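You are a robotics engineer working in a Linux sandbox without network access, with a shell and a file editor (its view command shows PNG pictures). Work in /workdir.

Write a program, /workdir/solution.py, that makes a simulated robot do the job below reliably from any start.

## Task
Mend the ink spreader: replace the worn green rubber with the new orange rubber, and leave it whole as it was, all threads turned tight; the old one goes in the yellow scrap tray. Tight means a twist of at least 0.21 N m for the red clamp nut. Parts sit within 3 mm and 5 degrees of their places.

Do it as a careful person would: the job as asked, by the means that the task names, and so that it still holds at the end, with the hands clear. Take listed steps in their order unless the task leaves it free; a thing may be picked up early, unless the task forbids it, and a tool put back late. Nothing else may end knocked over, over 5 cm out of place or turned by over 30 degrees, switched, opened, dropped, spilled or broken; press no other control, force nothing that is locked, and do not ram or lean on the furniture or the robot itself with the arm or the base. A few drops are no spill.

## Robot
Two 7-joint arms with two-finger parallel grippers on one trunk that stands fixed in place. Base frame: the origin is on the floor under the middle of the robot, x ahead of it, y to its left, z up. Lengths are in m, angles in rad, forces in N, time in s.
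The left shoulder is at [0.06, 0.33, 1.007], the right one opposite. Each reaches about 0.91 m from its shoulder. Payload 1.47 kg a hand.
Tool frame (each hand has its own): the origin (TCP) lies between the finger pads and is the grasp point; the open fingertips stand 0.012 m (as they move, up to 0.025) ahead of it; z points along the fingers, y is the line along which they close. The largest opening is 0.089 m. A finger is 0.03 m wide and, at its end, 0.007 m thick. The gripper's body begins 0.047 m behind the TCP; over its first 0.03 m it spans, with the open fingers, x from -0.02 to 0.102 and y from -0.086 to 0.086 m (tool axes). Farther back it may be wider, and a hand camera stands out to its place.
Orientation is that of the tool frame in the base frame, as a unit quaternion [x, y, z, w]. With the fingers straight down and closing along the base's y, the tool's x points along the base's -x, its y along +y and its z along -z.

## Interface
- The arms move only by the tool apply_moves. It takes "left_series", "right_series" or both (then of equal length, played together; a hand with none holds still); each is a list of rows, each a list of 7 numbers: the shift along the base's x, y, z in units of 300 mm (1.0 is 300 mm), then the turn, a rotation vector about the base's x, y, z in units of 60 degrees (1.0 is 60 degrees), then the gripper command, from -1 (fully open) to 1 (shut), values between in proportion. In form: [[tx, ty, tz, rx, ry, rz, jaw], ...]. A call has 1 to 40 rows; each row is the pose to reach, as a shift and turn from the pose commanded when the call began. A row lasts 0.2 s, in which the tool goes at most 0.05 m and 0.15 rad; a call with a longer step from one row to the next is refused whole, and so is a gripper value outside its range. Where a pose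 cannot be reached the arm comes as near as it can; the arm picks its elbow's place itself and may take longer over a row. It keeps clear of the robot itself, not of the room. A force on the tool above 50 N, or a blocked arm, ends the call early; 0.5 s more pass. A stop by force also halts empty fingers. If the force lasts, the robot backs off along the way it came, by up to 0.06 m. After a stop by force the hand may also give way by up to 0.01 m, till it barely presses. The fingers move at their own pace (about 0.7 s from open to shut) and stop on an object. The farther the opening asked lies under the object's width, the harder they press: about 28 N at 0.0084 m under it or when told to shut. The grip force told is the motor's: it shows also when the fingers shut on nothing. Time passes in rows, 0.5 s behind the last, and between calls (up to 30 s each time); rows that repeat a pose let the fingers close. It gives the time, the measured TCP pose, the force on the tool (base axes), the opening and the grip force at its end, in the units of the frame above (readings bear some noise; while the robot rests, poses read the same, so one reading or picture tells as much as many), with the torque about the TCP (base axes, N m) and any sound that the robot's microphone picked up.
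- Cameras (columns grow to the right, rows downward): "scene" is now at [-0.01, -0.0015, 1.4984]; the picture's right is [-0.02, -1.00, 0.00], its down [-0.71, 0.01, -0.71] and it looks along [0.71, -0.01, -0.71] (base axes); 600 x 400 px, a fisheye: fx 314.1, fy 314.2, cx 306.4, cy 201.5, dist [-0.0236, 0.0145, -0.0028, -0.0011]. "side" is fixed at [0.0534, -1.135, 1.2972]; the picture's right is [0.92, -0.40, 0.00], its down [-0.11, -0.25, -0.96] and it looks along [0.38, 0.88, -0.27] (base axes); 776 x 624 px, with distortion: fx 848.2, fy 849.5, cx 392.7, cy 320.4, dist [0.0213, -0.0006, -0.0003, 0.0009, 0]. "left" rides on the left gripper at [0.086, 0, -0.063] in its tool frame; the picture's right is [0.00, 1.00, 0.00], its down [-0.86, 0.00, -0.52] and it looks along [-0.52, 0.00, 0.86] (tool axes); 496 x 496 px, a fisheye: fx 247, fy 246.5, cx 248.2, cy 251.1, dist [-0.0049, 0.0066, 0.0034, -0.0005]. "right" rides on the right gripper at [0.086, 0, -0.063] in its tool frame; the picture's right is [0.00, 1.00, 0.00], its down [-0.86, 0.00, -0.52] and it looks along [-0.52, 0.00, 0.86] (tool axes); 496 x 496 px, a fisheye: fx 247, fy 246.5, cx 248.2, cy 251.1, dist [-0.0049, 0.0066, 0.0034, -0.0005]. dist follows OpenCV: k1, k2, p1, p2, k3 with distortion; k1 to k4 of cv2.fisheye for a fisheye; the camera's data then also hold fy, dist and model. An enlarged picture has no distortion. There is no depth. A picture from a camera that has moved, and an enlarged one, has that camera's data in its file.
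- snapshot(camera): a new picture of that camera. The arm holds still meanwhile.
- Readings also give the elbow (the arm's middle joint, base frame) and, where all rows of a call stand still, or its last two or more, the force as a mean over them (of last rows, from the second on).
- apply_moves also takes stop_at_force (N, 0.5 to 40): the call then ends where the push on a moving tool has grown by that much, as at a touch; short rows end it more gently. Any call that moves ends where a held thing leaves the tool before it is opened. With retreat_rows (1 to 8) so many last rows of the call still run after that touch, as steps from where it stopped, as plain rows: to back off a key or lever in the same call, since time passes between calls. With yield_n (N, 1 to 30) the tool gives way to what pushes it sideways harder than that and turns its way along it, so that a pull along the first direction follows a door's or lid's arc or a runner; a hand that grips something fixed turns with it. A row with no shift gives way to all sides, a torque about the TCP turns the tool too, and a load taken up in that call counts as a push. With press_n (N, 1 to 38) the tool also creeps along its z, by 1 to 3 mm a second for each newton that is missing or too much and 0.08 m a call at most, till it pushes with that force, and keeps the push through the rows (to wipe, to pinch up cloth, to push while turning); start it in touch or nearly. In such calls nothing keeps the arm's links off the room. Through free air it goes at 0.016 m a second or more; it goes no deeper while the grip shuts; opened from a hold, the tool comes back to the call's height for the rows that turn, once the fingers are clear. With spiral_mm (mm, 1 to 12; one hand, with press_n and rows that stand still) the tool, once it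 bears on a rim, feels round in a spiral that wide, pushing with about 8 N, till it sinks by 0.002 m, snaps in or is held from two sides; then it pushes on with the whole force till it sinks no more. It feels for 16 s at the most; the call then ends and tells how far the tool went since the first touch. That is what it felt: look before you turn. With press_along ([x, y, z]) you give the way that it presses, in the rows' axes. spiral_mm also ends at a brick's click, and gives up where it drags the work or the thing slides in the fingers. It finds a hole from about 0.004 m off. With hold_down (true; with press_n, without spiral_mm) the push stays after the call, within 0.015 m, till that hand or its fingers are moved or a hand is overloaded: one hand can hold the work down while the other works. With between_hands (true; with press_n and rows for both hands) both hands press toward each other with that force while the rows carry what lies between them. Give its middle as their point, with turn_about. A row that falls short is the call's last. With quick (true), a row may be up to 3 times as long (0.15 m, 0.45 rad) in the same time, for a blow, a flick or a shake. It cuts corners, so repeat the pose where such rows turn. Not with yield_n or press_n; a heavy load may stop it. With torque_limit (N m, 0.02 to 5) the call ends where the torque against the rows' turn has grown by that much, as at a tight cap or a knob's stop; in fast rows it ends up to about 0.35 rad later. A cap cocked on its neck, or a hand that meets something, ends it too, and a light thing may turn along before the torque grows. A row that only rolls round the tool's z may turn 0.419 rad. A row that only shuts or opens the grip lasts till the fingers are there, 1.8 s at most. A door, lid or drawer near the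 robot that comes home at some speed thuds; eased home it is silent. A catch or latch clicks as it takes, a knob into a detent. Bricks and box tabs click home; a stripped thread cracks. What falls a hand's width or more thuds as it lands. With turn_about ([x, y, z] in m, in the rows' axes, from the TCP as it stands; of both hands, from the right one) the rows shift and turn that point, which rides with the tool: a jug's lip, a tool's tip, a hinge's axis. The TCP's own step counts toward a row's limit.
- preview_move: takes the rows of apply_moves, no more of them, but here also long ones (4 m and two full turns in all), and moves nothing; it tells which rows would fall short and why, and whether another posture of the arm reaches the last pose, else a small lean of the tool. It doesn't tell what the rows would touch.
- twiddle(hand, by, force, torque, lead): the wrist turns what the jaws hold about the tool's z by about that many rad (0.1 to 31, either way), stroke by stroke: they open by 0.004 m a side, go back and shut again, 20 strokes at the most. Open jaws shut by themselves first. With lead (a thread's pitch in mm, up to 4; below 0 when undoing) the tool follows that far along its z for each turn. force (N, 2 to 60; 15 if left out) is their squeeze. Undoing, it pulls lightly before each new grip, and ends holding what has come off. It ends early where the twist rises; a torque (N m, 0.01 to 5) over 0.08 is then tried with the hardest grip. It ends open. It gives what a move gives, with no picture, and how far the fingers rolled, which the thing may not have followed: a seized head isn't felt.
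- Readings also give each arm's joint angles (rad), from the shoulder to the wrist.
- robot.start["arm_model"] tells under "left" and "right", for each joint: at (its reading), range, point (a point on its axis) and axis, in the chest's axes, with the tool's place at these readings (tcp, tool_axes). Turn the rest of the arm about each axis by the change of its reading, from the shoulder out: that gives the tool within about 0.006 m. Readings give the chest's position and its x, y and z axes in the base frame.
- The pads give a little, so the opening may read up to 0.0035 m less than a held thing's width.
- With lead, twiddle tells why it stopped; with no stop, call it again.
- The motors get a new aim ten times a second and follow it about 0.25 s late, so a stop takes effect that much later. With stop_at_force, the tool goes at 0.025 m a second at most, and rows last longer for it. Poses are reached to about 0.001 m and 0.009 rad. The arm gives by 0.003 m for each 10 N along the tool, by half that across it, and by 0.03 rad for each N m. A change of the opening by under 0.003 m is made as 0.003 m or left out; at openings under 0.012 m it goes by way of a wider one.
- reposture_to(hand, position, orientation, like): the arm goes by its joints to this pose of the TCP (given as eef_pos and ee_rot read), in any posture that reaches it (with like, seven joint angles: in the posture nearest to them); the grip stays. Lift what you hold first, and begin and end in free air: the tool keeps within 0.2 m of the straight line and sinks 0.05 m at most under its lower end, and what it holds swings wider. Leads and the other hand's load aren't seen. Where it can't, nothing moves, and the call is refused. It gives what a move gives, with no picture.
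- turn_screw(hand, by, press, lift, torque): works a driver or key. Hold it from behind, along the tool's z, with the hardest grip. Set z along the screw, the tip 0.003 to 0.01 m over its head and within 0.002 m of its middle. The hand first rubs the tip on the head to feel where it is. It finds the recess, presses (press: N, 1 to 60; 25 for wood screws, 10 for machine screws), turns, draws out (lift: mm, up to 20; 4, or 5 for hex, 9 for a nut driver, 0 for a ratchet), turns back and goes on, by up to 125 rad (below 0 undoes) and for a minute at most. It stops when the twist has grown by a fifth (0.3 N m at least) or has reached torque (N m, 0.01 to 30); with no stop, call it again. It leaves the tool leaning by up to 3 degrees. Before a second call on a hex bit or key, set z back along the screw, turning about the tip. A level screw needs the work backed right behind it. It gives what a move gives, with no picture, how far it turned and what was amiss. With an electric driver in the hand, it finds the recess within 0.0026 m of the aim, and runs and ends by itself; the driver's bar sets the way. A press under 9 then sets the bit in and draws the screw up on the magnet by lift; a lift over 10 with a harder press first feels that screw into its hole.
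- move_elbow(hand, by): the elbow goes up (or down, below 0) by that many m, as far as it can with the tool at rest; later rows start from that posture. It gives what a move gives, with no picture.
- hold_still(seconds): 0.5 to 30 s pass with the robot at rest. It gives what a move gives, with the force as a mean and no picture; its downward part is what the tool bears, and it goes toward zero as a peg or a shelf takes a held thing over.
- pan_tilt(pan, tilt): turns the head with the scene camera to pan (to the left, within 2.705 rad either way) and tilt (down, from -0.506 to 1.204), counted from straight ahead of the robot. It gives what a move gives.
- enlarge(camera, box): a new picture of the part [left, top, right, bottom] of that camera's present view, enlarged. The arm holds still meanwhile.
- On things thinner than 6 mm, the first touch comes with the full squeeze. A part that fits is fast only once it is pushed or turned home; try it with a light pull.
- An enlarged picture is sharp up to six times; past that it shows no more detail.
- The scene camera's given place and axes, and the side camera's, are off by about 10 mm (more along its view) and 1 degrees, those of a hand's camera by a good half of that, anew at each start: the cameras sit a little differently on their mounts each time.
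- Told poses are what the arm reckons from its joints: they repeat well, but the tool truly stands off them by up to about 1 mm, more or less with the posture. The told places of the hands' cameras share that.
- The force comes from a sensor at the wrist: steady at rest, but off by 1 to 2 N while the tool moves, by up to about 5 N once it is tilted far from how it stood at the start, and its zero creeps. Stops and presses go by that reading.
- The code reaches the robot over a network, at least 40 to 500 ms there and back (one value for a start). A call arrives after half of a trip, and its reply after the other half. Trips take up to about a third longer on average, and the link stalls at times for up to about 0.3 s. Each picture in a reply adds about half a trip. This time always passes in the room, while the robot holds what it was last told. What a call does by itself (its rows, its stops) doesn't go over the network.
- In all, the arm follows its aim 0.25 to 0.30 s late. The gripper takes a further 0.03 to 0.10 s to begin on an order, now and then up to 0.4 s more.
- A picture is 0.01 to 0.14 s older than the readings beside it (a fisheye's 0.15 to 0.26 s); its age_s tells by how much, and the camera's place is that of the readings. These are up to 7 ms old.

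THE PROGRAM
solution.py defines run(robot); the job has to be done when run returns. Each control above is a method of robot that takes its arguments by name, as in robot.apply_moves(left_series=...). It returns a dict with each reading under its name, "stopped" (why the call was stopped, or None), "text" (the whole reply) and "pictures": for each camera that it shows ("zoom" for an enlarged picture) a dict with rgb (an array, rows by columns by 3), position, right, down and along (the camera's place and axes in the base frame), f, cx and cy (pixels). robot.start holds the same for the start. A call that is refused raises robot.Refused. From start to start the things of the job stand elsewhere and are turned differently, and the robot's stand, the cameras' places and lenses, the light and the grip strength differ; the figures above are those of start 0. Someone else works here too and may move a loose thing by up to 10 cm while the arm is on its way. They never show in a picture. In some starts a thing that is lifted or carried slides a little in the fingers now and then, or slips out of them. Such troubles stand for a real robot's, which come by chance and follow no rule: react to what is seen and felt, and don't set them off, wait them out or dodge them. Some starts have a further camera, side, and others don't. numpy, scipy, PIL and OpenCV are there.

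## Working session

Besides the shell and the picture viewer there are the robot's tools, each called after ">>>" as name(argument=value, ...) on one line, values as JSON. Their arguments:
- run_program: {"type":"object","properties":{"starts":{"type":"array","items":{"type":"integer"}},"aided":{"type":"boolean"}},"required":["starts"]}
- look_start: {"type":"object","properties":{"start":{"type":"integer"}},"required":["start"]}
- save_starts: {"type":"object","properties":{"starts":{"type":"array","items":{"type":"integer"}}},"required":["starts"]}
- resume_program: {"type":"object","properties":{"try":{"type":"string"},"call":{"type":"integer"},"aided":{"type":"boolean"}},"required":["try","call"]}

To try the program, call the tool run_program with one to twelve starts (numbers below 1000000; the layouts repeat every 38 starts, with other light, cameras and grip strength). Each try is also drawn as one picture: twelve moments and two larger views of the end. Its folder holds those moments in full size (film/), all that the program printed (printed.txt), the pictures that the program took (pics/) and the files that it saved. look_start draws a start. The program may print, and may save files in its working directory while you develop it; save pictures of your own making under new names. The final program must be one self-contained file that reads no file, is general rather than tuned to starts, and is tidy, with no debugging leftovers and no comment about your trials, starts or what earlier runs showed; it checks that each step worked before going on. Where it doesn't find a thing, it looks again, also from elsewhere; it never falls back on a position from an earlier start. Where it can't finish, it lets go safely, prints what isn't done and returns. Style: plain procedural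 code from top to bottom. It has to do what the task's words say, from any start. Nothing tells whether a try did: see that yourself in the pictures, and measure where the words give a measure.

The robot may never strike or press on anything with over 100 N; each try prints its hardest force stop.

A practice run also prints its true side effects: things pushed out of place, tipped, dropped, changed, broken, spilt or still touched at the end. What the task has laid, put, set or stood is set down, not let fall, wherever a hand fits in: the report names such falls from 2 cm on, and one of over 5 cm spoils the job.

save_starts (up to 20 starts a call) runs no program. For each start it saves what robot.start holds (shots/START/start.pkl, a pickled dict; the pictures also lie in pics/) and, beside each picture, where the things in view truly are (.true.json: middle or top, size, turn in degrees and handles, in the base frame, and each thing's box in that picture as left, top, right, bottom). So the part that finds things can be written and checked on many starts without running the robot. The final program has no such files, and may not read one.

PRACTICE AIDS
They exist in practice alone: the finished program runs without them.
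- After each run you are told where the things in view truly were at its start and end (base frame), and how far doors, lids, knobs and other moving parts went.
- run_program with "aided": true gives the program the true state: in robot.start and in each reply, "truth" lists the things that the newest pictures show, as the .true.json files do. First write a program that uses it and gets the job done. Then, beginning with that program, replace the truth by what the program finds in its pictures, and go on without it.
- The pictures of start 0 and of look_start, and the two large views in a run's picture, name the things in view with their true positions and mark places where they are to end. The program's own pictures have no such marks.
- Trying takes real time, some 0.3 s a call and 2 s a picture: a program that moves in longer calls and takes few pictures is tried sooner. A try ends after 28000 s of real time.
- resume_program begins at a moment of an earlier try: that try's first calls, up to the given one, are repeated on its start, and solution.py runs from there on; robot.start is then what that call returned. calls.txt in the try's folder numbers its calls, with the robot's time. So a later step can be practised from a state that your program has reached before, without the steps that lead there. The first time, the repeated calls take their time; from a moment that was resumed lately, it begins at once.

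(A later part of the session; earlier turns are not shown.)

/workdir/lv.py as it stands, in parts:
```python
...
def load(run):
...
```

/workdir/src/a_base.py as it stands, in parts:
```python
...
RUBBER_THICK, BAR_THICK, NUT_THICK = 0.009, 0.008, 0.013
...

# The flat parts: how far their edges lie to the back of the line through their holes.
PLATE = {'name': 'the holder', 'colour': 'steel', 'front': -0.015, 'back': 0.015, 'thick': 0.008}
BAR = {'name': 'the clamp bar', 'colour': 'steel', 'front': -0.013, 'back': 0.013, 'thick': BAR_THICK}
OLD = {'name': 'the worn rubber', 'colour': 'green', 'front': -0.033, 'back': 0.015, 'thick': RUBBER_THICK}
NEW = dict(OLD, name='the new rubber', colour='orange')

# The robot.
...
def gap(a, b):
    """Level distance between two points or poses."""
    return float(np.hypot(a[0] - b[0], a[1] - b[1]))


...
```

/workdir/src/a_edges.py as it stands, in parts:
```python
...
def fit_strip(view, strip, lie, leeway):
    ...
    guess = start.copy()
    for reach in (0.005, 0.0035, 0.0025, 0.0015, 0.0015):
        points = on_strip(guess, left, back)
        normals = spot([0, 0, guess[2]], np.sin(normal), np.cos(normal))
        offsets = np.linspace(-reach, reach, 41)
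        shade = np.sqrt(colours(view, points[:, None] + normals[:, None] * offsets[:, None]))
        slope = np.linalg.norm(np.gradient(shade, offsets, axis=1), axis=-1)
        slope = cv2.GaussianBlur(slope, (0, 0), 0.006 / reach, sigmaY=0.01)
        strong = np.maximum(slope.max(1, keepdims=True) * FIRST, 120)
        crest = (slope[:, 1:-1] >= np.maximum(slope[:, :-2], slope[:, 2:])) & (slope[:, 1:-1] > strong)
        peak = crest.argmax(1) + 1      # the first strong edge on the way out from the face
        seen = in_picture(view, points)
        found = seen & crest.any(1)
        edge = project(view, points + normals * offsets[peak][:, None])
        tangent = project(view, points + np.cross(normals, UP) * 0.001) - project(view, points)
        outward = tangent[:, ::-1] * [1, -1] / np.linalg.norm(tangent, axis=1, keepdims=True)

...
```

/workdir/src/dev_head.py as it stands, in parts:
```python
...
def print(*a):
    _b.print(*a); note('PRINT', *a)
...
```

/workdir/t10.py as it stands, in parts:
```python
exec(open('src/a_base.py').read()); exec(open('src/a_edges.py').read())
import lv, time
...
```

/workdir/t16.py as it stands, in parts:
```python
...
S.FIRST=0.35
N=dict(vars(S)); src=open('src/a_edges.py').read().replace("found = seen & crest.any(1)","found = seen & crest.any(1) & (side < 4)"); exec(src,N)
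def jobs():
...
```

```bash
cd /workdir; cat src/c_strips.py; cat src/e_main.py
```

```text
# ---------------------------------------------------------------- bar and rubbers

def see_strip(view, strip, guess, half):
    """A strip's lie, looked for first where it should be and then all round; None if not seen."""
    near = guess[2] + np.radians(np.arange(-8, 9, 2))
    anyhow = np.radians(np.arange(-90, 90 if strip is BAR else 270, 2.5))
    searches = [(guess[3], 0.025, near, 0.0002), (guess[3], half, anyhow, 0.01)]
    searches += [(BENCH + height + strip['thick'], half, anyhow, 0.01) for height in (0.0, 0.015, 0.03)]
    for z, span, yaws, leeway in searches:
        rough, score = find_strip(view, strip, z, guess, span, yaws)
        lie, shares = fit_strip(view, strip, rough, leeway)
        note('see', strip['name'], score, lie, shares)
        if (score > 0.55 and np.nanmin(shares[:4], initial=1) > 0.45 and np.nansum(shares[:4]) > 2.1
                and np.nansum(shares[4:]) > 0.5):
            return lie
    return None


def locate_strip(hand, job, strip):
    """Hover over a strip and measure its lie."""
    name = strip['name']
    for _ in range(5):
        guess = job[name]
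        travel(hand, spot(guess, hand['side'] * 0.04, 0, guess[3] + 0.105), facing(hand, guess), 0.065)
        lie = see_strip(look(hand), strip, guess, 0.15)
        job[name] = survey(hand, lambda view: see_strip(view, strip, guess, 0.3), name) if lie is None else lie
        if lie is not None and gap(lie, guess) < 0.015 and abs(wrap(lie[2] - guess[2])) < 0.15:
            return lie.copy()
    raise Failed('%s cannot be measured' % name)


def tool_frame(hand):
    return reading(hand, 'eef_pos'), Rotation.from_quat(reading(hand, 'ee_rot'))


def remember_grip(hand, lie):
    """Keep where the holes of the held strip are in the tool's frame."""
    place, turn = tool_frame(hand)
    hand['load']['holes'] = turn.inv().apply(on_strip(lie, np.array([-STUD, STUD])) - place)


def held_lie(hand):
    place, turn = tool_frame(hand)
    right, left = place + turn.apply(hand['load']['holes'])
    return np.r_[pose_between(right, left), (right[2] + left[2]) / 2, (left[2] - right[2]) / (2 * STUD)]


def tool_pose_for(hand, pose, underside):
    """The tool's position, yaw and pitch that put the held strip level at a pose and a height."""
    right, left = hand['load']['holes']
    pitch = np.arctan((left - right)[2] / (left - right)[0])
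    line = orientation(0.0, pitch).apply(left - right)
    yaw = facing(hand, pose)
    yaw += wrap(pose[2] + np.pi / 2 - np.arctan2(line[1], line[0]) - yaw)
    middle = spot(pose, 0, 0, underside + hand['load']['strip']['thick'])
    return middle - orientation(yaw, pitch).apply((right + left) / 2), yaw, pitch


def grip_shift(hand):
    """How the held strip is seen to lie against what is remembered: left, back, yaw, height at the grip, slope."""
    strip, lie = hand['load']['strip'], held_lie(hand)
    squash = (strip['back'] - strip['front'] - reading(hand, 'width')) / 2
    squeezed = dict(strip, front=strip['front'] + squash, back=strip['back'] - squash)
    seen, shares = fit_strip(look(hand), squeezed, lie, 0.01)
    shift = seen - lie
    shift[:2] = Rotation.from_euler('z', -lie[2]).apply([*shift[:2], 0])[1::-1]
    shift[3] += shift[4] * hand['side'] * GRIP
    note('grip', shift * 1000, shares)
    if not min(shares[:2]) > 0.3 or np.nansum(shares[2:]) < 0.7:
        raise Failed('%s does not sit in the fingers as it should' % strip['name'])
    return shift


def check_grip(hand):
    """Look at the held strip and take in how it has slid. Lengthwise and in height only clear slides count."""
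    shift = grip_shift(hand) - hand['load']['bias']
    shift *= abs(shift) > [0.002, 0.0, 0.0, 0.002, 0.012]
    lie = held_lie(hand)
    remember_grip(hand, np.r_[spot(lie, *shift[:2])[:2], lie[2] + shift[2],
                              lie[3] + shift[3] - shift[4] * hand['side'] * GRIP, lie[4] + shift[4]])


def take_strip(hand, job, strip):
    """Find a strip, grip it near the hand's end of it and lift it to carrying height."""
    lie = locate_strip(hand, job, strip)
    width = strip['back'] - strip['front']
    grip = on_strip(lie, hand['side'] * GRIP, (strip['front'] + strip['back']) / 2)
    take_hold(hand, grip + UP * (0.0012 - strip['thick']), facing(hand, lie), width, strip['name'])
    take_as_load(hand, strip['name'], width)
    hand['load']['strip'] = strip
    remember_grip(hand, lie)
    most = np.array([0.0013, 0.0, 0.0, 0.001, 0.006])
    hand['load']['bias'] = np.clip(grip_shift(hand), -most, most)
    lowest = lie[3] - strip['thick'] - abs(lie[4]) * HALF_LENGTH
    start = hand['pos'][2]
    for height in (0.007, max(CARRY - lowest, 0.01)):
        lift_to(hand, start + height, step=0.004)
        if pull(hand) > 3.2:
            raise Failed('%s sticks' % strip['name'])
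    check_grip(hand)
    carry_strip(hand, lie)


def carry_strip(hand, pose):
    """Carry the held strip level to above a pose."""
    pos, yaw, pitch = tool_pose_for(hand, pose, CARRY)
    if not move(hand, pos, yaw, pitch, step=0.03, pause=2):
        raise Failed('the %s hand cannot get to its place' % hand['name'])


def set_strip_down(hand, job, pose, floor):
    """Carry the held strip to a pose and set it down on the surface at that height."""
    name = hand['load']['name']
    carry_strip(hand, pose)
    check_grip(hand)
    carry_strip(hand, pose)
    above = lower_to_touch(hand, tool_pose_for(hand, pose, floor)[0][2])
    job[name] = held_lie(hand)
    release(hand)
    if abs(above) > 0.004:
        raise Failed('%s came to rest on something else' % name)


def see_stud(hand, view, guess):
    """A stud's tip, from an enlarged picture of where it should be."""
    corner = np.round(project(view, at_height(guess, STUD_TOP - 0.002))) - 45
    corner = np.clip(corner, 0, np.array(view['rgb'].shape[1::-1]) - 90)
    tip, score = stud_tip(look(hand, [int(v) for v in (*corner, *(corner + 90))]), guess, 0.005)
    note('stud', (tip - at_height(guess, STUD_TOP)) * 1000, score)
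    if score < 0.33:
        raise Failed('a stud is not to be seen')
    return tip


def locate_studs(hand, holder):
    """With a strip in the hand, go alongside the holder and measure both studs. Returns its pose."""
    side, strip = hand['side'], hand['load']['strip']
    aside = 0.05 if gap(spot(holder, 0, 0.05), hand['shoulder']) < reach_limit(CARRY + 0.03) else -0.05
    tips = {}
    for end, along in ((side, 0.0), (-side, -0.05)):
        carry_strip(hand, [*spot(holder, side * along, aside - (strip['front'] + strip['back']) / 2)[:2], holder[2]])
        tips[end] = see_stud(hand, look(hand), spot(holder, end * STUD))
    note('studs apart', gap(tips[1], tips[-1]))
    if abs(gap(tips[1], tips[-1]) - 2 * STUD) > 0.0015:
        raise Failed('the studs cannot be measured')
    return pose_between(tips[-1], tips[1])


def slips_over_studs(hand):
    """From just above the studs, lower the held strip a little way: whether both holes take them."""
    free_force, free_torque = rest(hand)
    for depth, most in ((0.004, 4.5), (0.002, 3.0), (0.002, 1.8)):
        lift_to(hand, hand['pos'][2] - depth, step=0.002)
        force, torque = rest(hand)
        note('push', force - free_force, np.linalg.norm(torque - free_torque))
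        if force - free_force > most or np.linalg.norm(torque - free_torque) > 0.25:
            return False
    return True


def work_down(hand):
    """Press the gripped strip lightly down the studs and let go, swaying it so that it cannot hang on them."""
    sway = [spot([0, 0, hand['yaw']], 0.002 * np.sin(phase), 0.0012 * np.sin(phase / 3))
            for phase in np.arange(1, 37) * np.pi / 3]
    play(hand, [row(shift, np.zeros(3), 0.0) for shift in sway], press_n=3)
    take_present_pose(hand)
    release(hand)


def lay_on_studs(hand, job):
    """Put the held strip over the studs and down on what lies uppermost on the holder."""
    name = hand['load']['name']
    for left, back in ((0, 0), (0.0015, 0), (-0.0015, 0), (0, 0.001), (0, -0.001)):
        job['holder'] = locate_studs(hand, job['holder'])
        aim = [*spot(job['holder'], left, back)[:2], job['holder'][2]]
        carry_strip(hand, aim)
        check_grip(hand)
        settle(hand, *tool_pose_for(hand, aim, STUD_TOP + 0.002))
        if slips_over_studs(hand):
            note('seat at', tool_pose_for(hand, aim, job['top'][1])[0][2])
            job[name], hand['load'] = held_lie(hand), None
            work_down(hand)
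            return
        lift_to(hand, tool_pose_for(hand, aim, CARRY)[0][2], step=0.004)
    raise Failed('%s does not go over the studs' % name)


def is_seated(hand, job, strip):
    """Whether a strip lies flat in its place on the holder. One that hangs on the studs is worked down."""
    holder, z = job['holder'], job['top'][1] + strip['thick']
    for last in (False, False, True):
        travel(hand, spot(holder, hand['side'] * 0.04, 0, z + 0.105), facing(hand, holder), 0.065)
        view = look(hand)
        rough, score = find_strip(view, strip, z, holder, 0.02, holder[2] + np.radians(np.arange(-4, 5, 2)))
        lie, shares = fit_strip(view, strip, rough, 0.0002)
        note('laid', (lie - np.r_[holder, z, 0]) * 1000, score, shares)
        if score < 0.55 or gap(lie, holder) > 0.008 or abs(lie[2] - holder[2]) > 0.04:
            return False
        if (min(shares[:4]) > 0.5 and gap(lie, holder) < 0.005 and abs(lie[3] - z) < 0.002
                and abs(lie[4]) < 0.015):
            return True
        if not last:
            grip = spot(holder, hand['side'] * GRIP, (strip['front'] + strip['back']) / 2, job['top'][1] + 0.004)
            take_hold(hand, grip, facing(hand, holder), strip['back'] - strip['front'], strip['name'])
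            move(hand, pitch=-0.03)
            work_down(hand)
    return False


def take_bar_off(hand, job):
    """Lift the clamp bar off the studs and lay it on the handle."""
    if BAR['name'] not in job:
        job[BAR['name']] = np.r_[locate_holder(hand, job), BAR_TOP, 0.0]
    take_strip(hand, job, BAR)
    job['top'] = (OLD, RUBBER_TOP)
    set_strip_down(hand, job, [*spot(job['holder'], 0, PARK_BACK)[:2], job['holder'][2]], HANDLE_TOP)


def locate_tray(hand, job):
    """Hover over the scrap tray and measure its pose."""
    for _ in range(5):
        guess = job['tray'] if 'tray' in job else survey(hand, see_tray, 'the scrap tray')
        travel(hand, spot(guess, hand['side'] * 0.04, 0, BENCH + 0.19), facing(hand, guess), 0.065)
        tray = see_tray(look(hand))
        job['tray'] = survey(hand, see_tray, 'the scrap tray') if tray is None else tray
        if tray is not None and gap(tray, guess) < 0.03:
            return tray
    raise Failed('the scrap tray cannot be measured')


def lies_in_tray(hand, job):
    """Look whether the worn rubber lies on the tray's floor, all of it inside the rim."""
    lie, tray = locate_strip(hand, job, OLD), locate_tray(hand, job)
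    corners = spot(lie, np.array([-HALF_LENGTH, HALF_LENGTH]), np.array([[OLD['front']], [OLD['back']]]))
    within = Rotation.from_euler('z', -tray[2]).apply(corners.reshape(4, 3) - at_height(tray, 0))
    note('in tray', abs(within).max(0), lie)
    return (abs(within) < [0.065, 0.14, 1]).all() and lie[3] < TRAY_RIM - 0.005


def scrap_old_rubber(hand, job):
    """Lift the worn rubber off the studs and lay it in the tray."""
    job.setdefault(OLD['name'], np.r_[job['holder'], RUBBER_TOP, 0.0])
    tray = locate_tray(hand, job)
    if gap(job[OLD['name']], tray) < 0.1 and lies_in_tray(hand, job):
        return
    take_strip(hand, job, OLD)
    job['top'] = (PLATE, PLATE_TOP)
    yaw = tray[2] + np.pi * round((job[OLD['name']][2] - tray[2]) / np.pi)
    set_strip_down(hand, job, [*spot([*tray[:2], yaw], 0, 0.009)[:2], yaw], TRAY_FLOOR)
    if not lies_in_tray(hand, job):
        raise Failed('the worn rubber does not lie in the tray')


def put_strip_on(hand, job, strip):
    """Fetch a strip and lay it over the studs."""
    name = strip['name']
    if name not in job:
        stand_by(hand['other'])
        job[name] = survey(hand, see_stock, name)
    if gap(job[name], job['holder']) > 0.04:
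        locate_holder(hand, job)
    if gap(job[name], job['holder']) > 0.01 or not is_seated(hand, job, strip):
        take_strip(hand, job, strip)
        lay_on_studs(hand, job)
        if not is_seated(hand, job, strip):
            raise Failed('%s does not lie in its place' % name)
    job['top'] = (strip, job['top'][1] + strip['thick'])


# ---------------------------------------------------------------- the job

def slide_back(hand, job):
    if 'home' in job:
        slide_spreader(hand, job, job['home'])


def check_whole(hand, job):
    """See that both nuts sit on the bar, with the new rubber showing in front of it."""
    holder = locate_holder(hand, job)
    view = look(hand)
    by_nuts = find_whole_spreader(view, holder, 0.12)
    lip = spot(holder, np.linspace(-0.08, 0.08, 40)[:, None], np.linspace(-0.029, -0.02, 5), RUBBER_TOP)
    note('whole', by_nuts, holder, colour_match(colours(view, lip), 'orange').mean())
    if by_nuts is None or gap(by_nuts, holder) > 0.004 or colour_match(colours(view, lip), 'orange').mean() < 0.5:
        raise Failed('the spreader does not look whole')


def attempt(step, hand, job, *more):
    """Do a step; after a trouble let go, look again and start it anew. Returns whether it got done."""
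    for _ in range(5):
        try:
            step(hand, job, *more)
            return True
        except (Failed, hand['robot'].Refused) as trouble:
            print('Trouble: %s.' % trouble)
            let_go(hand, job)
            let_go(hand['other'], job)
    return False


def run(robot):
    left, right = new_hand(robot, 'left'), new_hand(robot, 'right')
    left['other'], right['other'] = right, left
    job = {'top': (BAR, BAR_TOP)}
    if not attempt(find_spreader, right, job):
        print('Nothing is done: the spreader was not found.')
        return
    near = nearer_hand((left, right), job['holder'])
    steps = [('calibrate the first camera', calibrate, near),
             ('bring the spreader within reach', draw_near, near),
             ('feel its height with the first hand', feel_height, near),
             ('calibrate the second camera', calibrate, near['other']),
             ('feel its height with the second hand', feel_height, near['other']),
             ('loosen the nuts', loosen_nuts, left),
             ('take the left nut off', take_nut_off, left),
             ('take the right nut off', take_nut_off, right),
             ('take the clamp bar off', take_bar_off, right),
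             ('put the worn rubber in the scrap tray', scrap_old_rubber, right),
             ('put the new rubber on', put_strip_on, left, NEW),
             ('put the clamp bar on', put_strip_on, left, BAR),
             ('put the left nut on', put_nut_on, left),
             ('put the right nut on', put_nut_on, right),
             ('tighten the nuts', tighten_nuts, left),
             ('slide the spreader back', slide_back, near),
             ('see that the spreader is whole', check_whole, near)]
    for done, (what, step, hand, *more) in enumerate(steps):
        note('STEP', what, _N[0], save_state(done, left, right, job))
        if not attempt(step, hand, job, *more):
            print('Not done: %s.' % '; '.join(later[0] for later in steps[done:]))
            break
    else:
        print('The spreader is mended.')
    for hand in (left, right):
        attempt(lambda hand, job: stand_by(hand), hand, job)
```

```bash
cd /workdir; cat src/d_nuts.py; cat src/dev_head.py; cat t18.py; cat lv.py; cat sv.py; cat S.py
```

```text
# ---------------------------------------------------------------- nuts

def roll(hand, angle, advance=0.0, pace=0.41, **options):
    """Turn the tool about its own axis, rising by advance for each rad. Returns how far it turned."""
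    count = max(1, int(np.ceil(abs(angle) / pace)))
    rows = [row(UP * advance * angle * k / count, UP * angle * k / count, hand['width']) for k in range(1, count + 1)]
    start, wrist = hand['yaw'], reading(hand, 'joint angles')[6]
    if play(hand, rows, **options):
        hand['yaw'] += hand['side'] * (reading(hand, 'joint angles')[6] - wrist)
        take_present_pose(hand)
    else:
        hand['pos'] = hand['pos'] + UP * advance * angle
        hand['yaw'] += angle
        hand['rot'] = orientation(hand['yaw'])
    return hand['yaw'] - start


def grip_again(hand, yaw):
    """Let go of the nut, turn the wrist to a yaw and grip again. Returns the torque read while open."""
    set_jaws(hand, NUT_WIDTH + 0.011)
    roll(hand, yaw - hand['yaw'])
    torque = reading(hand, 'torque')[2]
    set_jaws(hand, 0.0)
    if not holds(hand, NUT_WIDTH):
        raise Failed('%s is not between the fingers' % hand['nut'])
    return torque


def long_stroke(hand, sense):
    """Turn the free-running nut through the wrist's whole range: up with sense 1, down with -1."""
    grip_again(hand, hand['yaw'] - hand['side'] * reading(hand, 'joint angles')[6] - sense * STROKE / 2)
    return roll(hand, sense * STROKE, LEAD) * LEAD


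def nut_place(hand, job):
    """Where the middle of the upper face of the hand's nut should be."""
    if hand['undone'] is None:
        return job[hand['nut']]
    return spot(job['holder'], hand['side'] * STUD, 0, NUT_TOP + hand['undone'])


def see_nut(view, guess, half, other):
    """The nut nearest to a guess, leaving out the other one; None if not seen."""
    for z in (guess[2], BENCH + NUT_THICK, NUT_TOP):
        sight = view['place'] + (other - view['place']) * (z - view['place'][2]) / (other[2] - view['place'][2])
        nuts = [nut for nut in find_nuts(view, z, guess, half) if gap(nut, sight) > 0.02]
        if nuts:
            return min(nuts, key=lambda nut: gap(nut, guess))
    return None


def locate_nut(hand, job, yaw):
    """Measure the middle of the upper face of the hand's nut, from straight above and then aslant."""
    guess, other = nut_place(hand, job), nut_place(hand['other'], job)
    for _ in range(5):
        rays = []
        for behind in (0.06, 0.0):
            travel(hand, spot([*guess[:2], yaw], 0, behind, max(guess[2] + 0.06, BENCH + 0.075)), yaw, NUT_WIDTH + 0.014)
            view = look(hand)
            nut = see_nut(view, guess, 0.13, other)
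            if nut is None or gap(nut, guess) > (0.008 if behind else 0.03):
                break
            rays.append((view['place'], (nut - view['place']) / np.linalg.norm(nut - view['place'])))
        else:
            sideways = [np.eye(3) - np.outer(ray, ray) for _, ray in rays]
            nut = np.linalg.solve(sum(sideways), sum(s @ place for s, (place, _) in zip(sideways, rays)))
            note('nut', (nut - guess) * 1000)
            return nut
        if hand['undone'] is not None:
            raise Failed('%s is not seen on its stud' % hand['nut'])
        guess = survey(hand, lambda view: see_nut(view, guess, 0.25, other), hand['nut']) if nut is None else nut
    raise Failed('%s cannot be measured' % hand['nut'])


def grip_nut(hand, nut, yaw):
    take_hold(hand, nut + UP * (NUT_GRIP - NUT_THICK), yaw, NUT_WIDTH, hand['nut'])


def nut_height(hand, underside):
    """The TCP height that puts the held nut's underside at a height."""
    return tool_height(hand, underside + NUT_GRIP, NUT_WIDTH)


def comes_free(hand):
    """Pull lightly at the gripped nut: whether it lifts. If it does not, the hand goes back."""
    z = hand['pos'][2]
    lift_to(hand, z + 0.004, step=0.002)
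    force = pull(hand)
    note('pull', force)
    if force > 1.3:
        lift_to(hand, z, step=0.002)
    return force <= 1.3


def lift_nut(hand):
    take_as_load(hand, hand['nut'], NUT_WIDTH)
    lift_to(hand, max(nut_height(hand, CARRY), hand['pos'][2]), step=0.005)


def pick_up_nut(hand, job):
    """Find the hand's loose nut and lift it. If it proves to be on the thread, it stays there."""
    yaw = facing(hand, job['holder'])
    nut = locate_nut(hand, job, yaw)
    if abs(nut[2] - BENCH - NUT_THICK) < 0.003:
        nut[2] = BENCH + NUT_THICK
    job[hand['nut']] = nut
    for turn in (0.0, 1.57, 0.79, 2.36):
        try:
            grip_nut(hand, nut, yaw + hand['side'] * turn)
            break
        except Failed:
            release(hand)
    else:
        raise Failed('%s cannot be gripped' % hand['nut'])
    if gap(nut, spot(job['holder'], hand['side'] * STUD)) < 0.005 and not comes_free(hand):
        hand['undone'] = nut[2] - NUT_TOP
    else:
        lift_nut(hand)


def hold_nut(hand, job, arrive, grip):
    """Grip the hand's nut on its stud, coming in at one yaw and shutting at another (from the holder's)."""
    nut = locate_nut(hand, job, job['holder'][2] + hand['side'] * arrive)
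    grip_nut(hand, at_height(nut, NUT_TOP + hand['undone']), job['holder'][2] + hand['side'] * grip)


def loosen_nuts(left, job):
    """Give each nut its first turn while the other hand keeps the spreader from turning along."""
    right = left['other']
    locate_holder(right, job)
    hold_nut(right, job, OUTER, OUTER)
    hold_nut(left, job, INNER, INNER)
    for hand in (left, right):
        hand['undone'] += roll(hand, OUTER - INNER, LEAD, pace=0.15) * LEAD
        note('loosened', reading(hand, 'torque'))
    release(right)
    stand_by(right)
    release(left)


def take_nut_off(hand, job):
    """Undo the hand's nut until it lifts off, and set it down beside the handle."""
    holder = locate_holder(hand, job)
    if hand['undone'] is None:
        pick_up_nut(hand, job)
    else:
        hold_nut(hand, job, np.pi / 2, np.pi / 2)
    while hand['undone'] is not None:
        if hand['undone'] > THREAD + 0.005:
            raise Failed('%s does not come off' % hand['nut'])
        hand['undone'] += long_stroke(hand, 1)
        if hand['undone'] > THREAD and comes_free(hand):
            job[hand['nut']], hand['undone'] = nut_place(hand, job), None
            lift_nut(hand)
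    park = spot(holder, hand['side'] * PARK_LEFT, PARK_BACK, BENCH + NUT_THICK)
    roll(hand, facing(hand, holder) - hand['yaw'])
    travel(hand, at_height(park, hand['pos'][2]), hand['yaw'])
    above = lower_to_touch(hand, nut_height(hand, BENCH))
    job[hand['nut']] = park
    release(hand)
    if above > 0.006:
        raise Failed('%s came to rest on something else' % hand['nut'])


def set_nut_on(hand, job):
    """Bring the held nut to its stud and lower it over the tip, onto the start of the thread."""
    side, holder = hand['side'], job['holder']
    yaw = facing(hand, holder)
    for left, back in ((0, 0), (0.0015, 0), (-0.0015, 0), (0, 0.0015), (0, -0.0015)):
        travel(hand, spot(holder, side * (STUD + 0.035), 0, nut_height(hand, CARRY)), yaw)
        view = look(hand)
        tip = see_stud(hand, view, spot(holder, side * STUD))
        tool = reading(hand, 'eef_pos')
        middle, score = nut_face(view, at_height(tool, tool[2] - nut_height(hand, -NUT_THICK)), 0.005)
        note('nut in hand', (middle - tool) * 1000, score)
        if score < 0.4 or gap(middle, tool) > 0.003:
            raise Failed('%s does not sit in the middle of the fingers' % hand['nut'])
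        aim = tip - (middle - tool) + spot([0, 0, holder[2]], left, back)
        travel(hand, at_height(aim, hand['pos'][2]), yaw)
        settle(hand, at_height(aim, nut_height(hand, STUD_TOP + 0.002)), yaw)
        seat = nut_height(hand, BAR_TOP + THREAD)
        for _ in range(2):
            if hand['pos'][2] > seat + 0.0015:
                lift_to(hand, seat - 0.003, step=0.002, guard=3)
        note('nut on', reading(hand, 'eef_pos')[2] - seat, reading(hand, 'wrist_force'))
        if hand['pos'][2] < seat + 0.002:
            job[hand['nut']], hand['load'] = at_height(tip, NUT_TOP + THREAD), None
            return
        lift_to(hand, nut_height(hand, CARRY), step=0.004)
    raise Failed('%s does not go over its stud' % hand['nut'])


def put_nut_on(hand, job):
    """Start the hand's nut on its thread and run it down to about a turn short of its seat."""
    locate_holder(hand, job)
    if hand['undone'] is None:
        pick_up_nut(hand, job)
    if hand['load']:
        set_nut_on(hand, job)
        undone = THREAD + long_stroke(hand, -1) + long_stroke(hand, -1)
        if comes_free(hand):
            lift_to(hand, hand['pos'][2] - 0.004, step=0.002, guard=3)
            raise Failed('the thread has not taken %s' % hand['nut'])
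        hand['undone'] = undone
        while hand['undone'] > STROKE * LEAD + 0.0008:
            hand['undone'] += long_stroke(hand, -1)
    release(hand)


def tighten(hand, job, snug):
    """Turn the gripped nut on in short strokes until it resists with the twist asked for.

    Once it is snug the hand goes in small steps and reads the twist at rest after each.
    """
    end, start = sorted(job['holder'][2] + hand['side'] * np.array([INNER, OUTER]))
    twists = []
    while hand['undone'] > -0.002:
        unloaded = grip_again(hand, start)
        while hand['yaw'] > end + 0.06:
            if snug:
                hand['undone'] += roll(hand, -0.08, LEAD) * LEAD
            else:
                hand['undone'] += roll(hand, end - hand['yaw'], LEAD, pace=0.15, torque_limit=0.12) * LEAD
            twists.append(rest(hand)[1][2] - unloaded)
            note('twist', twists[-1], hand['undone'] / LEAD)
            if twists[-1] >= TIGHT or max(twists[:-4], default=0) >= TIGHT_ENOUGH:
                return
            snug = max(twists[-5:]) > 0.07 or (snug and len(twists) < 5)
    raise Failed('%s does not get tight' % hand['nut'])


def tighten_nuts(left, job):
    """Tighten each nut while the other hand holds the spreader by the other, then try the first again."""
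    right = left['other']
    locate_holder(right, job)
    hold_nut(right, job, OUTER, OUTER)
    hold_nut(left, job, INNER, OUTER)
    for hand, snug in ((left, False), (right, False), (left, True)):
        tighten(hand, job, snug or hand['undone'] < 0.0003)
        if hand['undone'] > 0.003:
            raise Failed('%s binds before it is down' % hand['nut'])
        grip_again(hand, job['holder'][2] + hand['side'] * OUTER)
    release(left)
    stand_by(left)
    release(right)
# ---- development wrapper
import time as _time, pickle as _pickle, builtins as _b, traceback as _tb
_LOG = open('log.txt', 'w'); _VIEWS = []; _N = [0]; _LAST = {}
def note(*a):
    _LOG.write('## ' + ' '.join(np.array2string(x, precision=4, suppress_small=True) if isinstance(x, np.ndarray) else (f'{x:.4f}' if isinstance(x, float) else str(x)) for x in a) + '\n'); _LOG.flush()
def print(*a):
    _b.print(*a); note('PRINT', *a)
_NAMES = {'spreader holder':'holder','new orange rubber':'new','clamp bar':'bar','red clamp nut':'nut','worn green rubber':'old','yellow scrap tray':'tray','rubber stock board':'board'}
class _Proxy:
    def __init__(s, r): s._r = r; s.start = r.start; s.Refused = r.Refused; s.truth = r.start.get('truth'); s.clock = 0
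    def __getattr__(s, name):
        def call(**kw):
            import sys
            who = []; f = sys._getframe(1)
            while f and len(who) < 7:
                who.append(f.f_code.co_name); f = f.f_back
            who = '<'.join([w for w in who if w not in ('play','move','run','_run','lift_to','<module>','_run_code','attempt','_run_module_as_main')][:3])
            r = getattr(s._r, name)(**kw); _N[0] += 1
            hs = [h for h in ('left','right') if h+'_series' in kw or kw.get('hand') == h] or ([_LAST['h']] if name == 'hold_still' and 'h' in _LAST else [])
            line = f"{_N[0]} {name[:5]} {who}"
            s.clock = r.get('clock', s.clock)
            for h in hs:
                if h+'_eef_pos' not in r: continue
                _LAST['h'] = h
                m = Rotation.from_quat(r[h+'_ee_rot']).as_matrix()
                line += f" {h[0]} t={r['clock']} p={r[h+'_eef_pos']} yaw={np.degrees(np.arctan2(-m[1,0],-m[0,0])):.1f} pit={np.degrees(m[2,0]):.1f} F={r[h+'_wrist_force']} T={r[h+'_torque']} w={r[h+'_width']} g={r[h+'_grasp_force']} q7={r[h+'_joint angles'][6]}"
            ex = [l[:110] for l in r['text'].split('\n') if not l.startswith(('clock','left_','right_','chest','head','left joints','right joints','taken')) and 'has an f' not in l]
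            if ex: line += ' !! ' + ' | '.join(ex)
            if r.get('pictures'): line += f' pic{len(_VIEWS)}'
            _LOG.write(line + '\n')
            if r.get('truth') and r.get('pictures'):
                s.truth = r['truth']
                t = [f"{_NAMES[t['name']]} {t['centre']} {t['yaw']:.0f}/{t['tilt']}" for t in r['truth'] if t['name'] in _NAMES]
                new = [x for x in t if x not in _LAST.setdefault('t', set())]; _LAST['t'] |= set(t)
                if new: _LOG.write('      truth: ' + '; '.join(new) + '\n')
            _LOG.flush()
            if r.get('pictures'): _VIEWS.append({'who': who, 'call': _N[0], 'truth': r.get('truth')})
            return r
        return call
_look = look
def look(hand, box=None):
    v = _look(hand, box)
    _VIEWS[-1].update({k: x for k, x in v.items() if k not in ('rgb', 'told')}, hand=hand['name'])
    return v
def _wrap_run(fn):
    def _run(robot):
        t0 = _time.time()
        try: fn(_Proxy(robot))
        except Exception: note(_tb.format_exc()); raise
        finally:
            _pickle.dump(_VIEWS, open('views.pkl', 'wb')); note('real', _time.time() - t0)
    return _run

def save_state(k, left, right, job):
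    strip = lambda h: {a: b for a, b in h.items() if a not in ('robot', 'other')}
    _pickle.dump((k, strip(left), strip(right), job), open('state%02d.pkl' % k, 'wb')); return left['robot'].clock
import S; from S import *
import glob,json,os
L={}
for d in glob.glob('shots/*'):
    n=int(d.split('/')[1]); 
    for f in glob.glob(d+'/pics/*.true.json'):
        for t in json.load(open(f))['things']: L.setdefault(n%38,{}).setdefault(t['name'],t)
import pickle; pickle.dump(L,open('layouts.pkl','wb'))
hands=[{'side':1,'shoulder':np.array([.06,.33,1.007])},{'side':-1,'shoulder':np.array([.06,-.33,1.007])}]
def rect(pose,l0,l1,b0,b1):
    a=np.linspace(0,1,30); l=np.r_[l0+(l1-l0)*a,l0+(l1-l0)*a,[l0]*30,[l1]*30]; b=np.r_[[b0]*30,[b1]*30,b0+(b1-b0)*a,b0+(b1-b0)*a]
    return spot(pose,l,b)[:,:2]
def P(t): return np.array([*t['centre'][:2],np.radians(t['yaw']+90)])
def body(p): return np.r_[rect(p,-.11,.11,-.033,.015),rect(p,-.046,.046,.015,.088)]
def clear(p,q,t,hl,hw):
    r=rect(P(t),-hl,hl,-hw,hw); m=9
    for s in np.linspace(0,1,8): m=min(m,np.linalg.norm(body(p+(q-p)*s)[:,None]-r[None],axis=-1).min())
    return m
def rule(p,clip,lim=0.68,margin=0.012):
    g=p.copy()
    if overreach(hands,g)+0.68-lim>0 or abs(g[2])>0.75:
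        g[2]=np.clip(g[2],-clip,clip)
        while overreach(hands,g)+0.68-lim>-margin: g[0]-=0.005
        return g
if __name__=='__main__':
  for k in sorted(L):
    T=L[k]; p=P(T['clamp bar']); w=T.get('first near wing screw')
    edge=w['centre'][0]+0.047 if w else np.nan
    s=f"{k:2d} edge {edge:.3f} pose {p[0]:.3f} {p[1]:.3f} {np.degrees(p[2]):4.0f} front {1000*(body(p)[:,0].min()-edge):4.0f} over {1000*overreach(hands,p):4.0f}"
    for clip in (0.35,0.0):
        g=rule(p,clip)
        if g is not None: s+=f" | dx {1000*(g[0]-p[0]):4.0f} front {1000*(body(g)[:,0].min()-edge):4.0f} tray {1000*clear(p,g,T['yellow scrap tray'],.14,.065):3.0f} board {1000*clear(p,g,T['rubber stock board'],.13,.05):3.0f}"
    print(s)
import pickle, glob, os, numpy as np, cv2
from PIL import Image, ImageDraw
def load(run):
    vs = pickle.load(open(f'runs/{run}/views.pkl','rb'))
    fs = sorted([f for f in glob.glob(f'runs/{run}/pics/*.png') if not os.path.basename(f).startswith('000_')], key=lambda f:int(os.path.basename(f).split('_')[0]))
    fs = fs[len(fs)-len(vs):] if len(fs) > len(vs) else fs
    assert len(fs)==len(vs), (len(fs), len(vs))
    for v,f in zip(vs,fs):
        v['file']=f; 
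        if run.startswith('009') and v.get('dist') is not None: pass
        v['rgb']=np.asarray(Image.open(f).convert('RGB'),np.float32)
    return vs
def tp(v,name,off=0.0):
    t=[t for t in (v.get('truth') or []) if t['name']==name]
    if not t: return None
    t=t[0]; y=np.radians(t['yaw']+90)
    return np.array([t['centre'][0]+off*np.cos(y),t['centre'][1]+off*np.sin(y),y]), t['centre'][2]
def sheet(ims,cols,out):
    h=max(i.shape[0] for i in ims); w=max(i.shape[1] for i in ims)
    rows=(len(ims)+cols-1)//cols; W=np.zeros((rows*h,min(cols,len(ims))*w,3),np.uint8)
    for k,i in enumerate(ims): W[k//cols*h:k//cols*h+i.shape[0],k%cols*w:k%cols*w+i.shape[1]]=np.clip(i,0,255)
    Image.fromarray(W).save(out)
import pickle,glob,json,numpy as np
def shots(cams=('left','right')):
    for f in sorted(glob.glob('/workdir/shots/*/start.pkl'), key=lambda f:int(f.split('/')[-2])):
        s=pickle.load(open(f,'rb')); n=f.split('/')[-2]
        for c in cams:
            p=s['pictures'][c]
            tr=json.load(open(f'/workdir/shots/{n}/pics/000_{c}.true.json'))
            yield n,c,{'rgb':np.asarray(p['rgb'],np.float32),'place':np.array(p['position']),'axes':np.array([p['right'],p['down'],p['along']]),'f':p['f'],'fy':p['fy'],'cx':p['cx']-.5,'cy':p['cy']-.5,'dist':p['dist'],'truth':tr['things'] if isinstance(tr,dict) else tr}
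# load the sources as a module, with note printing
import numpy as np
QUIET=[False]
def note(*a):
    if not QUIET[0]: print('##',*[np.array2string(x,precision=4,suppress_small=True) if isinstance(x,np.ndarray) else (f'{x:.4f}' if isinstance(x,float) else str(x)) for x in a])
for _f in 'a_base a_edges b_prep c_strips d_nuts e_main'.split():
    exec(compile(open(f'/workdir/src/{_f}.py').read(),f'src/{_f}.py','exec'))
```

```bash
cd /workdir; python3 - <<'E'
import re
p='src/a_edges.py'; s=open(p).read()
s=s.replace("slope.max(1, keepdims=True) * FIRST","slope.max(1, keepdims=True) * strip['faintest']")
open(p,'w').write(s)
p='src/a_base.py'; s=open(p).read()
s=s.replace("""# The flat parts: how far their edges lie to the back of the line through their holes.
PLATE = {'name': 'the holder', 'colour': 'steel', 'front': -0.015, 'back': 0.015, 'thick': 0.008}
BAR = {'name': 'the clamp bar', 'colour': 'steel', 'front': -0.013, 'back': 0.013, 'thick': BAR_THICK}
OLD = {'name': 'the worn rubber', 'colour': 'green', 'front': -0.033, 'back': 0.015, 'thick': RUBBER_THICK}
NEW = dict(OLD, name='the new rubber', colour='orange')
""","""# The flat parts: how far their edges lie to the back of the line through their holes, and how
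# faint their outline may be beside a stronger edge (the worn rubber's stains must not count).
PLATE = {'name': 'the holder', 'colour': 'steel', 'front': -0.015, 'back': 0.015, 'thick': 0.008, 'faintest': 0.35}
BAR = dict(PLATE, name='the clamp bar', front=-0.013, back=0.013, thick=BAR_THICK)
NEW = dict(PLATE, name='the new rubber', colour='orange', front=-0.033, thick=RUBBER_THICK)
OLD = dict(NEW, name='the worn rubber', colour='green', faintest=0.99)
""")
open(p,'w').write(s)
p='src/c_strips.py'; s=open(p).read()
s=s.replace("""(min(shares[:4]) > 0.5 and gap(lie, holder) < 0.005 and abs(lie[3] - z) < 0.002
                and abs(lie[4]) < 0.015)""","""(min(shares[:4]) > 0.4 and gap(lie, holder) < 0.005 and abs(lie[3] - z) < 0.0025
                and abs(lie[4]) < 0.02)""")
open(p,'w').write(s)
E
for r in 38 54 62; do echo == $r; grep -E '## (twist|STEP|PRINT|whole|loosened)' runs/018_start$r/log.txt | sed -n '/tighten the nuts/,$p' | awk '{printf "%s ", ($2=="twist"? $3"@"$4 : "\n"$0"\n")}'; done; python3 - <<'E'
import pickle
L=pickle.load(open('/workdir/layouts.pkl','rb'))
for k in sorted(L): print(k, sorted(L[k]))
E
```

```text
== 38

## STEP tighten the nuts 447 747.5000
 0.0100@3.7706 0.0200@2.3394 0.0100@0.9083 0.0300@0.3800 -0.0300@0.3244 -0.0100@0.3116 -0.0300@0.3016 -0.0200@0.2960 0.0000@0.2788 -0.0200@0.2704 0.0500@0.2688 -0.0300@0.2360 -0.0500@0.2072 0.0800@0.2100 0.1200@0.1300 0.1900@0.0500 0.2400@-0.0300 0.3800@-0.1100 -0.0300@3.7706 -0.0300@2.3394 0.0000@0.9083 -0.0500@0.0715 -0.0300@0.0582 -0.0400@-0.0566 -0.0200@-0.0719 -0.0500@-0.0960 -0.1000@-0.1050 -0.0700@-0.1068 -0.0600@-0.1113 -0.0900@-0.1157 -0.0500@-0.1336 -0.0100@-0.1470 -0.0700@-0.1497 -0.0700@-0.1578 -0.0900@-0.1694 -0.1000@-0.1739 -0.0600@-0.2123 -0.0500@-0.2267 -0.0800@-0.2508 -0.0400@-0.2624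 -0.1200@-0.2796 0.0500@-0.2885 0.0400@-0.2930 -0.1200@-0.3074 -0.1100@-0.3279 -0.1800@-0.3451 0.0100@-0.3512 -0.2100@-0.3595 -0.2000@-0.3701 -0.0900@-0.3784 -0.2100@-0.4161 -0.1300@-0.4405 -0.2400@-0.4577 0.0300@-0.4577 -0.1300@-0.4633 0.0300@-0.4654 0.1300@-0.4674 0.2200@-0.5474 0.2500@-0.6274 0.2000@-0.7074 0.1200@-0.7874 0.2000@-0.8674 0.1500@-0.9474 0.1500@-1.0274 0.1200@-1.1074 -0.1500@-1.1874 0.0500@-1.2674 0.4100@-1.3474 0.0200@-0.1900 0.2400@-0.2700 0.1000@-0.3500 0.3400@-0.4300 
## STEP slide the spreader back 657 1005.7000
 
## STEP see that the spreader is whole 657 1005.7000
 
## whole [ 0.5807 -0.016   0.2687] [ 0.5801 -0.0154  0.2707] 1.0
 
## PRINT The spreader is mended.
 == 54

## STEP tighten the nuts 471 727.7000
 -0.0300@3.7706 -0.0100@2.3394 0.0300@0.9083 -0.0500@0.4279 -0.0300@0.3830 -0.0600@0.3741 -0.0600@0.3507 -0.0700@0.3317 -0.0200@0.3127 -0.0600@0.2982 -0.0300@0.2748 -0.0300@0.2621 -0.0800@0.2456 0.0200@0.2330 -0.0800@0.2184 -0.0600@0.1995 -0.0300@0.1748 -0.0800@0.1621 -0.1000@0.1316 -0.1200@0.1190 -0.0600@0.0966 -0.1000@0.0884 -0.0900@0.0660 -0.1000@0.0558 -0.0900@0.0292 -0.1200@0.0170 -0.0900@0.0009 -0.1200@-0.1808 -0.0400@-0.2148 0.0000@-0.2288 -0.0400@-0.2489 -0.0400@-0.2629 -0.0800@-0.2789 -0.1300@-0.2949 -0.0700@-0.3189 -0.1200@-0.3309 -0.0600@-0.3449 -0.0100@-0.3569 -0.1300@-0.3689 -0.0500@-0.3769 -0.1700@-0.3849 0.0100@-0.4210 -0.1600@-0.4270 -0.0800@-0.4350 -0.2000@-0.4410 -0.0400@-0.4450 -0.1300@-0.4531 -0.1700@-0.4611 -0.0600@-0.4670 -0.0200@-0.4648 0.0100@-0.4692 0.1700@-0.4736 0.4400@-0.5536 0.0200@3.7706 0.0100@2.3394 -0.0300@0.9083 -0.0500@0.0783 0.0400@-0.0211 -0.0300@-0.0339 0.0000@-0.0593 -0.0400@-0.0777 0.0200@-0.1032 0.0300@-0.1513 -0.1300@-0.1569 0.0300@-0.1654 0.0200@-0.1739 -0.0300@-0.1852 -0.0100@-0.2008 -0.1200@-0.2149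 -0.1600@-0.2234 0.0400@-0.2347 0.0000@-0.2475 0.0100@-0.2559 -0.1800@-0.2687 -0.0700@-0.2730 -0.0100@-0.2971 0.0400@-0.3056 -0.0200@-0.3128 -0.0900@-0.3356 -0.2100@-0.3468 -0.2000@-0.3524 -0.1500@-0.3640 -0.1300@-0.3724 -0.2300@-0.3796 -0.0400@-0.3952 -0.1100@-0.4080 0.0300@-0.4152 -0.2900@-0.4380 -0.2900@-0.4452 0.1100@-0.4496 0.2300@-0.5296 0.2600@-0.6096 0.2200@-0.6896 0.2100@-0.7696 0.1400@-0.8496 0.1200@-0.9296 0.2800@-0.6336 0.3900@-0.7136 
## STEP slide the spreader back 736 1012.1000
 
## STEP see that the spreader is whole 750 1031.6000
 
## whole [ 0.6419 -0.0525 -0.8517] [ 0.6413 -0.053  -0.8461] 1.0
 
## PRINT The spreader is mended.
 == 62

## STEP tighten the nuts 429 759.9000
 -0.0500@3.7706 -0.0400@2.3394 -0.0400@0.9083 -0.0300@0.4410 0.0800@0.3802 0.0700@0.3002 0.0800@0.2202 0.2100@0.1402 0.2300@0.0602 0.2600@-0.0198 0.1700@-0.0998 0.2000@-0.1798 0.1100@-0.2598 -0.0700@-0.3398 -0.0200@3.7706 -0.0300@2.3394 -0.0100@0.9083 -0.0800@0.1940 -0.0200@0.1402 -0.0300@0.0503 -0.0700@0.0098 0.0000@-0.0146 0.0400@-0.0202 -0.0500@-0.0374 -0.0400@-0.0674 -0.0900@-0.0830 -0.0200@-0.1046 -0.0700@-0.1514 -0.0800@-0.1870 -0.0800@-0.1955 -0.1000@-0.2111 -0.0400@-0.2295 -0.0700@-0.2508 -0.0100@-0.2578 -0.0500@-0.2706 -0.1300@-0.3003 0.0400@-0.3144 -0.1100@-0.3314 -0.1100@-0.3498 -0.0900@-0.3625 -0.1800@-0.3738 -0.1200@-0.3908 -0.1100@-0.4049 -0.0400@-0.4162 -0.2300@-0.4262 -0.1700@-0.4346 -0.1600@-0.4446 -0.1200@-0.4530 -0.0600@-0.4672 -0.0200@-0.4784 0.1600@-0.4804 0.3800@-0.5604 0.1800@-0.4198 0.0500@-0.4998 0.1400@-0.5798 0.2000@-0.6598 0.1700@-0.7398 0.1900@-0.8198 0.1000@-0.8998 0.0400@-0.9798 -0.0500@-1.0598 -0.1300@-1.1398 0.1400@-1.2198 0.2400@-1.2998 0.5800@-1.3798 
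## STEP slide the spreader back 625 1025.7000
 
## STEP see that the spreader is whole 639 1056.3000
 
## whole [ 0.688   0.0946 -0.1503] [ 0.6877  0.0931 -0.1396] 1.0
 
## PRINT The spreader is mended.
 0 ['clamp bar', 'new orange rubber', 'red clamp nut', 'rubber stock board', 'scrap', 'spreader holder', 'worn green rubber', 'yellow scrap tray']
1 ['clamp bar', 'new orange rubber', 'red clamp nut', 'rubber stock board', 'scrap', 'spreader holder', 'worn green rubber', 'yellow scrap tray']
2 ['clamp bar', 'new orange rubber', 'red clamp nut', 'rubber stock board', 'scrap', 'spreader holder', 'worn green rubber', 'yellow scrap tray']
3 ['clamp bar', 'new orange rubber', 'red clamp nut', 'rubber stock board', 'scrap', 'spreader holder', 'worn green rubber', 'yellow scrap tray']
4 ['clamp bar', 'new orange rubber', 'red clamp nut', 'rubber stock board', 'scrap', 'spreader holder', 'worn green rubber', 'yellow scrap tray']
5 ['clamp bar', 'new orange rubber', 'red clamp nut', 'rubber stock board', 'scrap', 'spreader holder', 'worn green rubber', 'yellow scrap tray']
6 ['clamp bar', 'new orange rubber', 'red clamp nut', 'rubber stock board', 'scrap', 'spreader holder', 'worn green rubber', 'yellow scrap tray']
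7 ['clamp bar', 'new orange rubber', 'red clamp nut', 'rubber stock board', 'scrap', 'spreader holder', 'worn green rubber', 'yellow scrap tray']
8 ['clamp bar', 'new orange rubber', 'red clamp nut', 'rubber stock board', 'scrap', 'spreader holder', 'worn green rubber']
9 ['clamp bar', 'new orange rubber', 'red clamp nut', 'rubber stock board', 'scrap', 'spreader holder', 'worn green rubber', 'yellow scrap tray']
10 ['clamp bar', 'new orange rubber', 'red clamp nut', 'rubber stock board', 'scrap', 'spreader holder', 'worn green rubber', 'yellow scrap tray']
11 ['clamp bar', 'new orange rubber', 'red clamp nut', 'rubber stock board', 'scrap', 'spreader holder', 'worn green rubber', 'yellow scrap tray']
12 ['clamp bar', 'new orange rubber', 'red clamp nut', 'rubber stock board', 'scrap', 'spreader holder', 'worn green rubber', 'yellow scrap tray']
13 ['clamp bar', 'new orange rubber', 'red clamp nut', 'rubber stock board', 'scrap', 'spreader holder', 'worn green rubber', 'yellow scrap tray']
14 ['clamp bar', 'new orange rubber', 'red clamp nut', 'rubber stock board', 'scrap', 'spreader holder', 'worn green rubber', 'yellow scrap tray']
15 ['clamp bar', 'new orange rubber', 'red clamp nut', 'rubber stock board', 'scrap', 'spreader holder', 'worn green rubber', 'yellow scrap tray']
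16 ['clamp bar', 'new orange rubber', 'red clamp nut', 'rubber stock board', 'scrap', 'spreader holder', 'worn green rubber', 'yellow scrap tray']
17 ['clamp bar', 'new orange rubber', 'red clamp nut', 'scrap', 'spreader holder', 'worn green rubber', 'yellow scrap tray']
18 ['clamp bar', 'new orange rubber', 'red clamp nut', 'rubber stock board', 'scrap', 'spreader holder', 'worn green rubber', 'yellow scrap tray']
19 ['clamp bar', 'new orange rubber', 'red clamp nut', 'rubber stock board', 'scrap', 'spreader holder', 'worn green rubber', 'yellow scrap tray']
20 ['clamp bar', 'new orange rubber', 'red clamp nut', 'rubber stock board', 'scrap', 'spreader holder', 'worn green rubber', 'yellow scrap tray']
21 ['clamp bar', 'new orange rubber', 'red clamp nut', 'rubber stock board', 'scrap', 'spreader holder', 'worn green rubber', 'yellow scrap tray']
22 ['clamp bar', 'new orange rubber', 'red clamp nut', 'rubber stock board', 'scrap', 'spreader holder', 'worn green rubber', 'yellow scrap tray']
23 ['clamp bar', 'new orange rubber', 'red clamp nut', 'rubber stock board', 'scrap', 'spreader holder', 'worn green rubber', 'yellow scrap tray']
24 ['clamp bar', 'new orange rubber', 'red clamp nut', 'scrap', 'spreader holder', 'worn green rubber', 'yellow scrap tray']
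25 ['clamp bar', 'new orange rubber', 'red clamp nut', 'rubber stock board', 'scrap', 'spreader holder', 'worn green rubber', 'yellow scrap tray']
26 ['clamp bar', 'new orange rubber', 'red clamp nut', 'rubber stock board', 'scrap', 'spreader holder', 'worn green rubber', 'yellow scrap tray']
27 ['clamp bar', 'new orange rubber', 'red clamp nut', 'rubber stock board', 'scrap', 'spreader holder', 'worn green rubber', 'yellow scrap tray']
28 ['clamp bar', 'new orange rubber', 'red clamp nut', 'rubber stock board', 'scrap', 'spreader holder', 'worn green rubber', 'yellow scrap tray']
29 ['clamp bar', 'new orange rubber', 'red clamp nut', 'rubber stock board', 'scrap', 'spreader holder', 'worn green rubber', 'yellow scrap tray']
30 ['clamp bar', 'new orange rubber', 'red clamp nut', 'rubber stock board', 'scrap', 'spreader holder', 'worn green rubber', 'yellow scrap tray']
31 ['clamp bar', 'new orange rubber', 'red clamp nut', 'rubber stock board', 'scrap', 'spreader holder', 'worn green rubber', 'yellow scrap tray']
32 ['clamp bar', 'new orange rubber', 'red clamp nut', 'rubber stock board', 'scrap', 'spreader holder', 'worn green rubber', 'yellow scrap tray']
33 ['clamp bar', 'new orange rubber', 'red clamp nut', 'rubber stock board', 'scrap', 'spreader holder', 'worn green rubber', 'yellow scrap tray']
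34 ['clamp bar', 'new orange rubber', 'red clamp nut', 'rubber stock board', 'scrap', 'spreader holder', 'worn green rubber', 'yellow scrap tray']
35 ['clamp bar', 'new orange rubber', 'red clamp nut', 'rubber stock board', 'scrap', 'spreader holder', 'worn green rubber', 'yellow scrap tray']
36 ['clamp bar', 'new orange rubber', 'red clamp nut', 'rubber stock board', 'scrap', 'spreader holder', 'worn green rubber', 'yellow scrap tray']
37 ['clamp bar', 'new orange rubber', 'red clamp nut', 'rubber stock board', 'scrap', 'spreader holder', 'worn green rubber', 'yellow scrap tray']
```

```bash
cd /workdir; ls runs; ls runs/018_start54; ls runs/018_start54/film; ls shots | tr '\n' ' '
```

```text
003_start0
004_start0
005_start0
006_start0
007_start1
007_start16
007_start24
007_start29
007_start34
007_start8
009_start0
009_start5
009_start9
010_start0
010_start13
010_start30
010_start5
011_start5
012_start5
013_start5
014_start38
014_start54
014_start62
014_start72
018_start38
018_start54
018_start62
018_start72
calls.txt
film
film.png
log.txt
pics
printed.txt
solution.py
state00.pkl
state01.pkl
state02.pkl
state03.pkl
state04.pkl
state05.pkl
state06.pkl
state07.pkl
state08.pkl
state09.pkl
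state10.pkl
state11.pkl
state12.pkl
state13.pkl
state14.pkl
state15.pkl
state16.pkl
views.pkl
00_0s.png
01_37s.png
02_70s.png
03_122s.png
04_172s.png
05_241s.png
06_339s.png
07_468s.png
08_620s.png
09_764s.png
10_894s.png
11_1039s.png
0 1 10 100 101 102 103 104 105 106 107 108 109 11 110 111 112 113 114 115 116 117 118 119 12 120 121 122 123 124 125 126 127 128 129 13 130 131 132 133 134 135 136 137 14 15 16 168 17 18 19 2 20 21 22 23 24 25 26 27 28 29 3 30 31 32 33 34 35 36 37 380 3801 4 5 500002 54 6 7 77777 8 9 92 999003 
```

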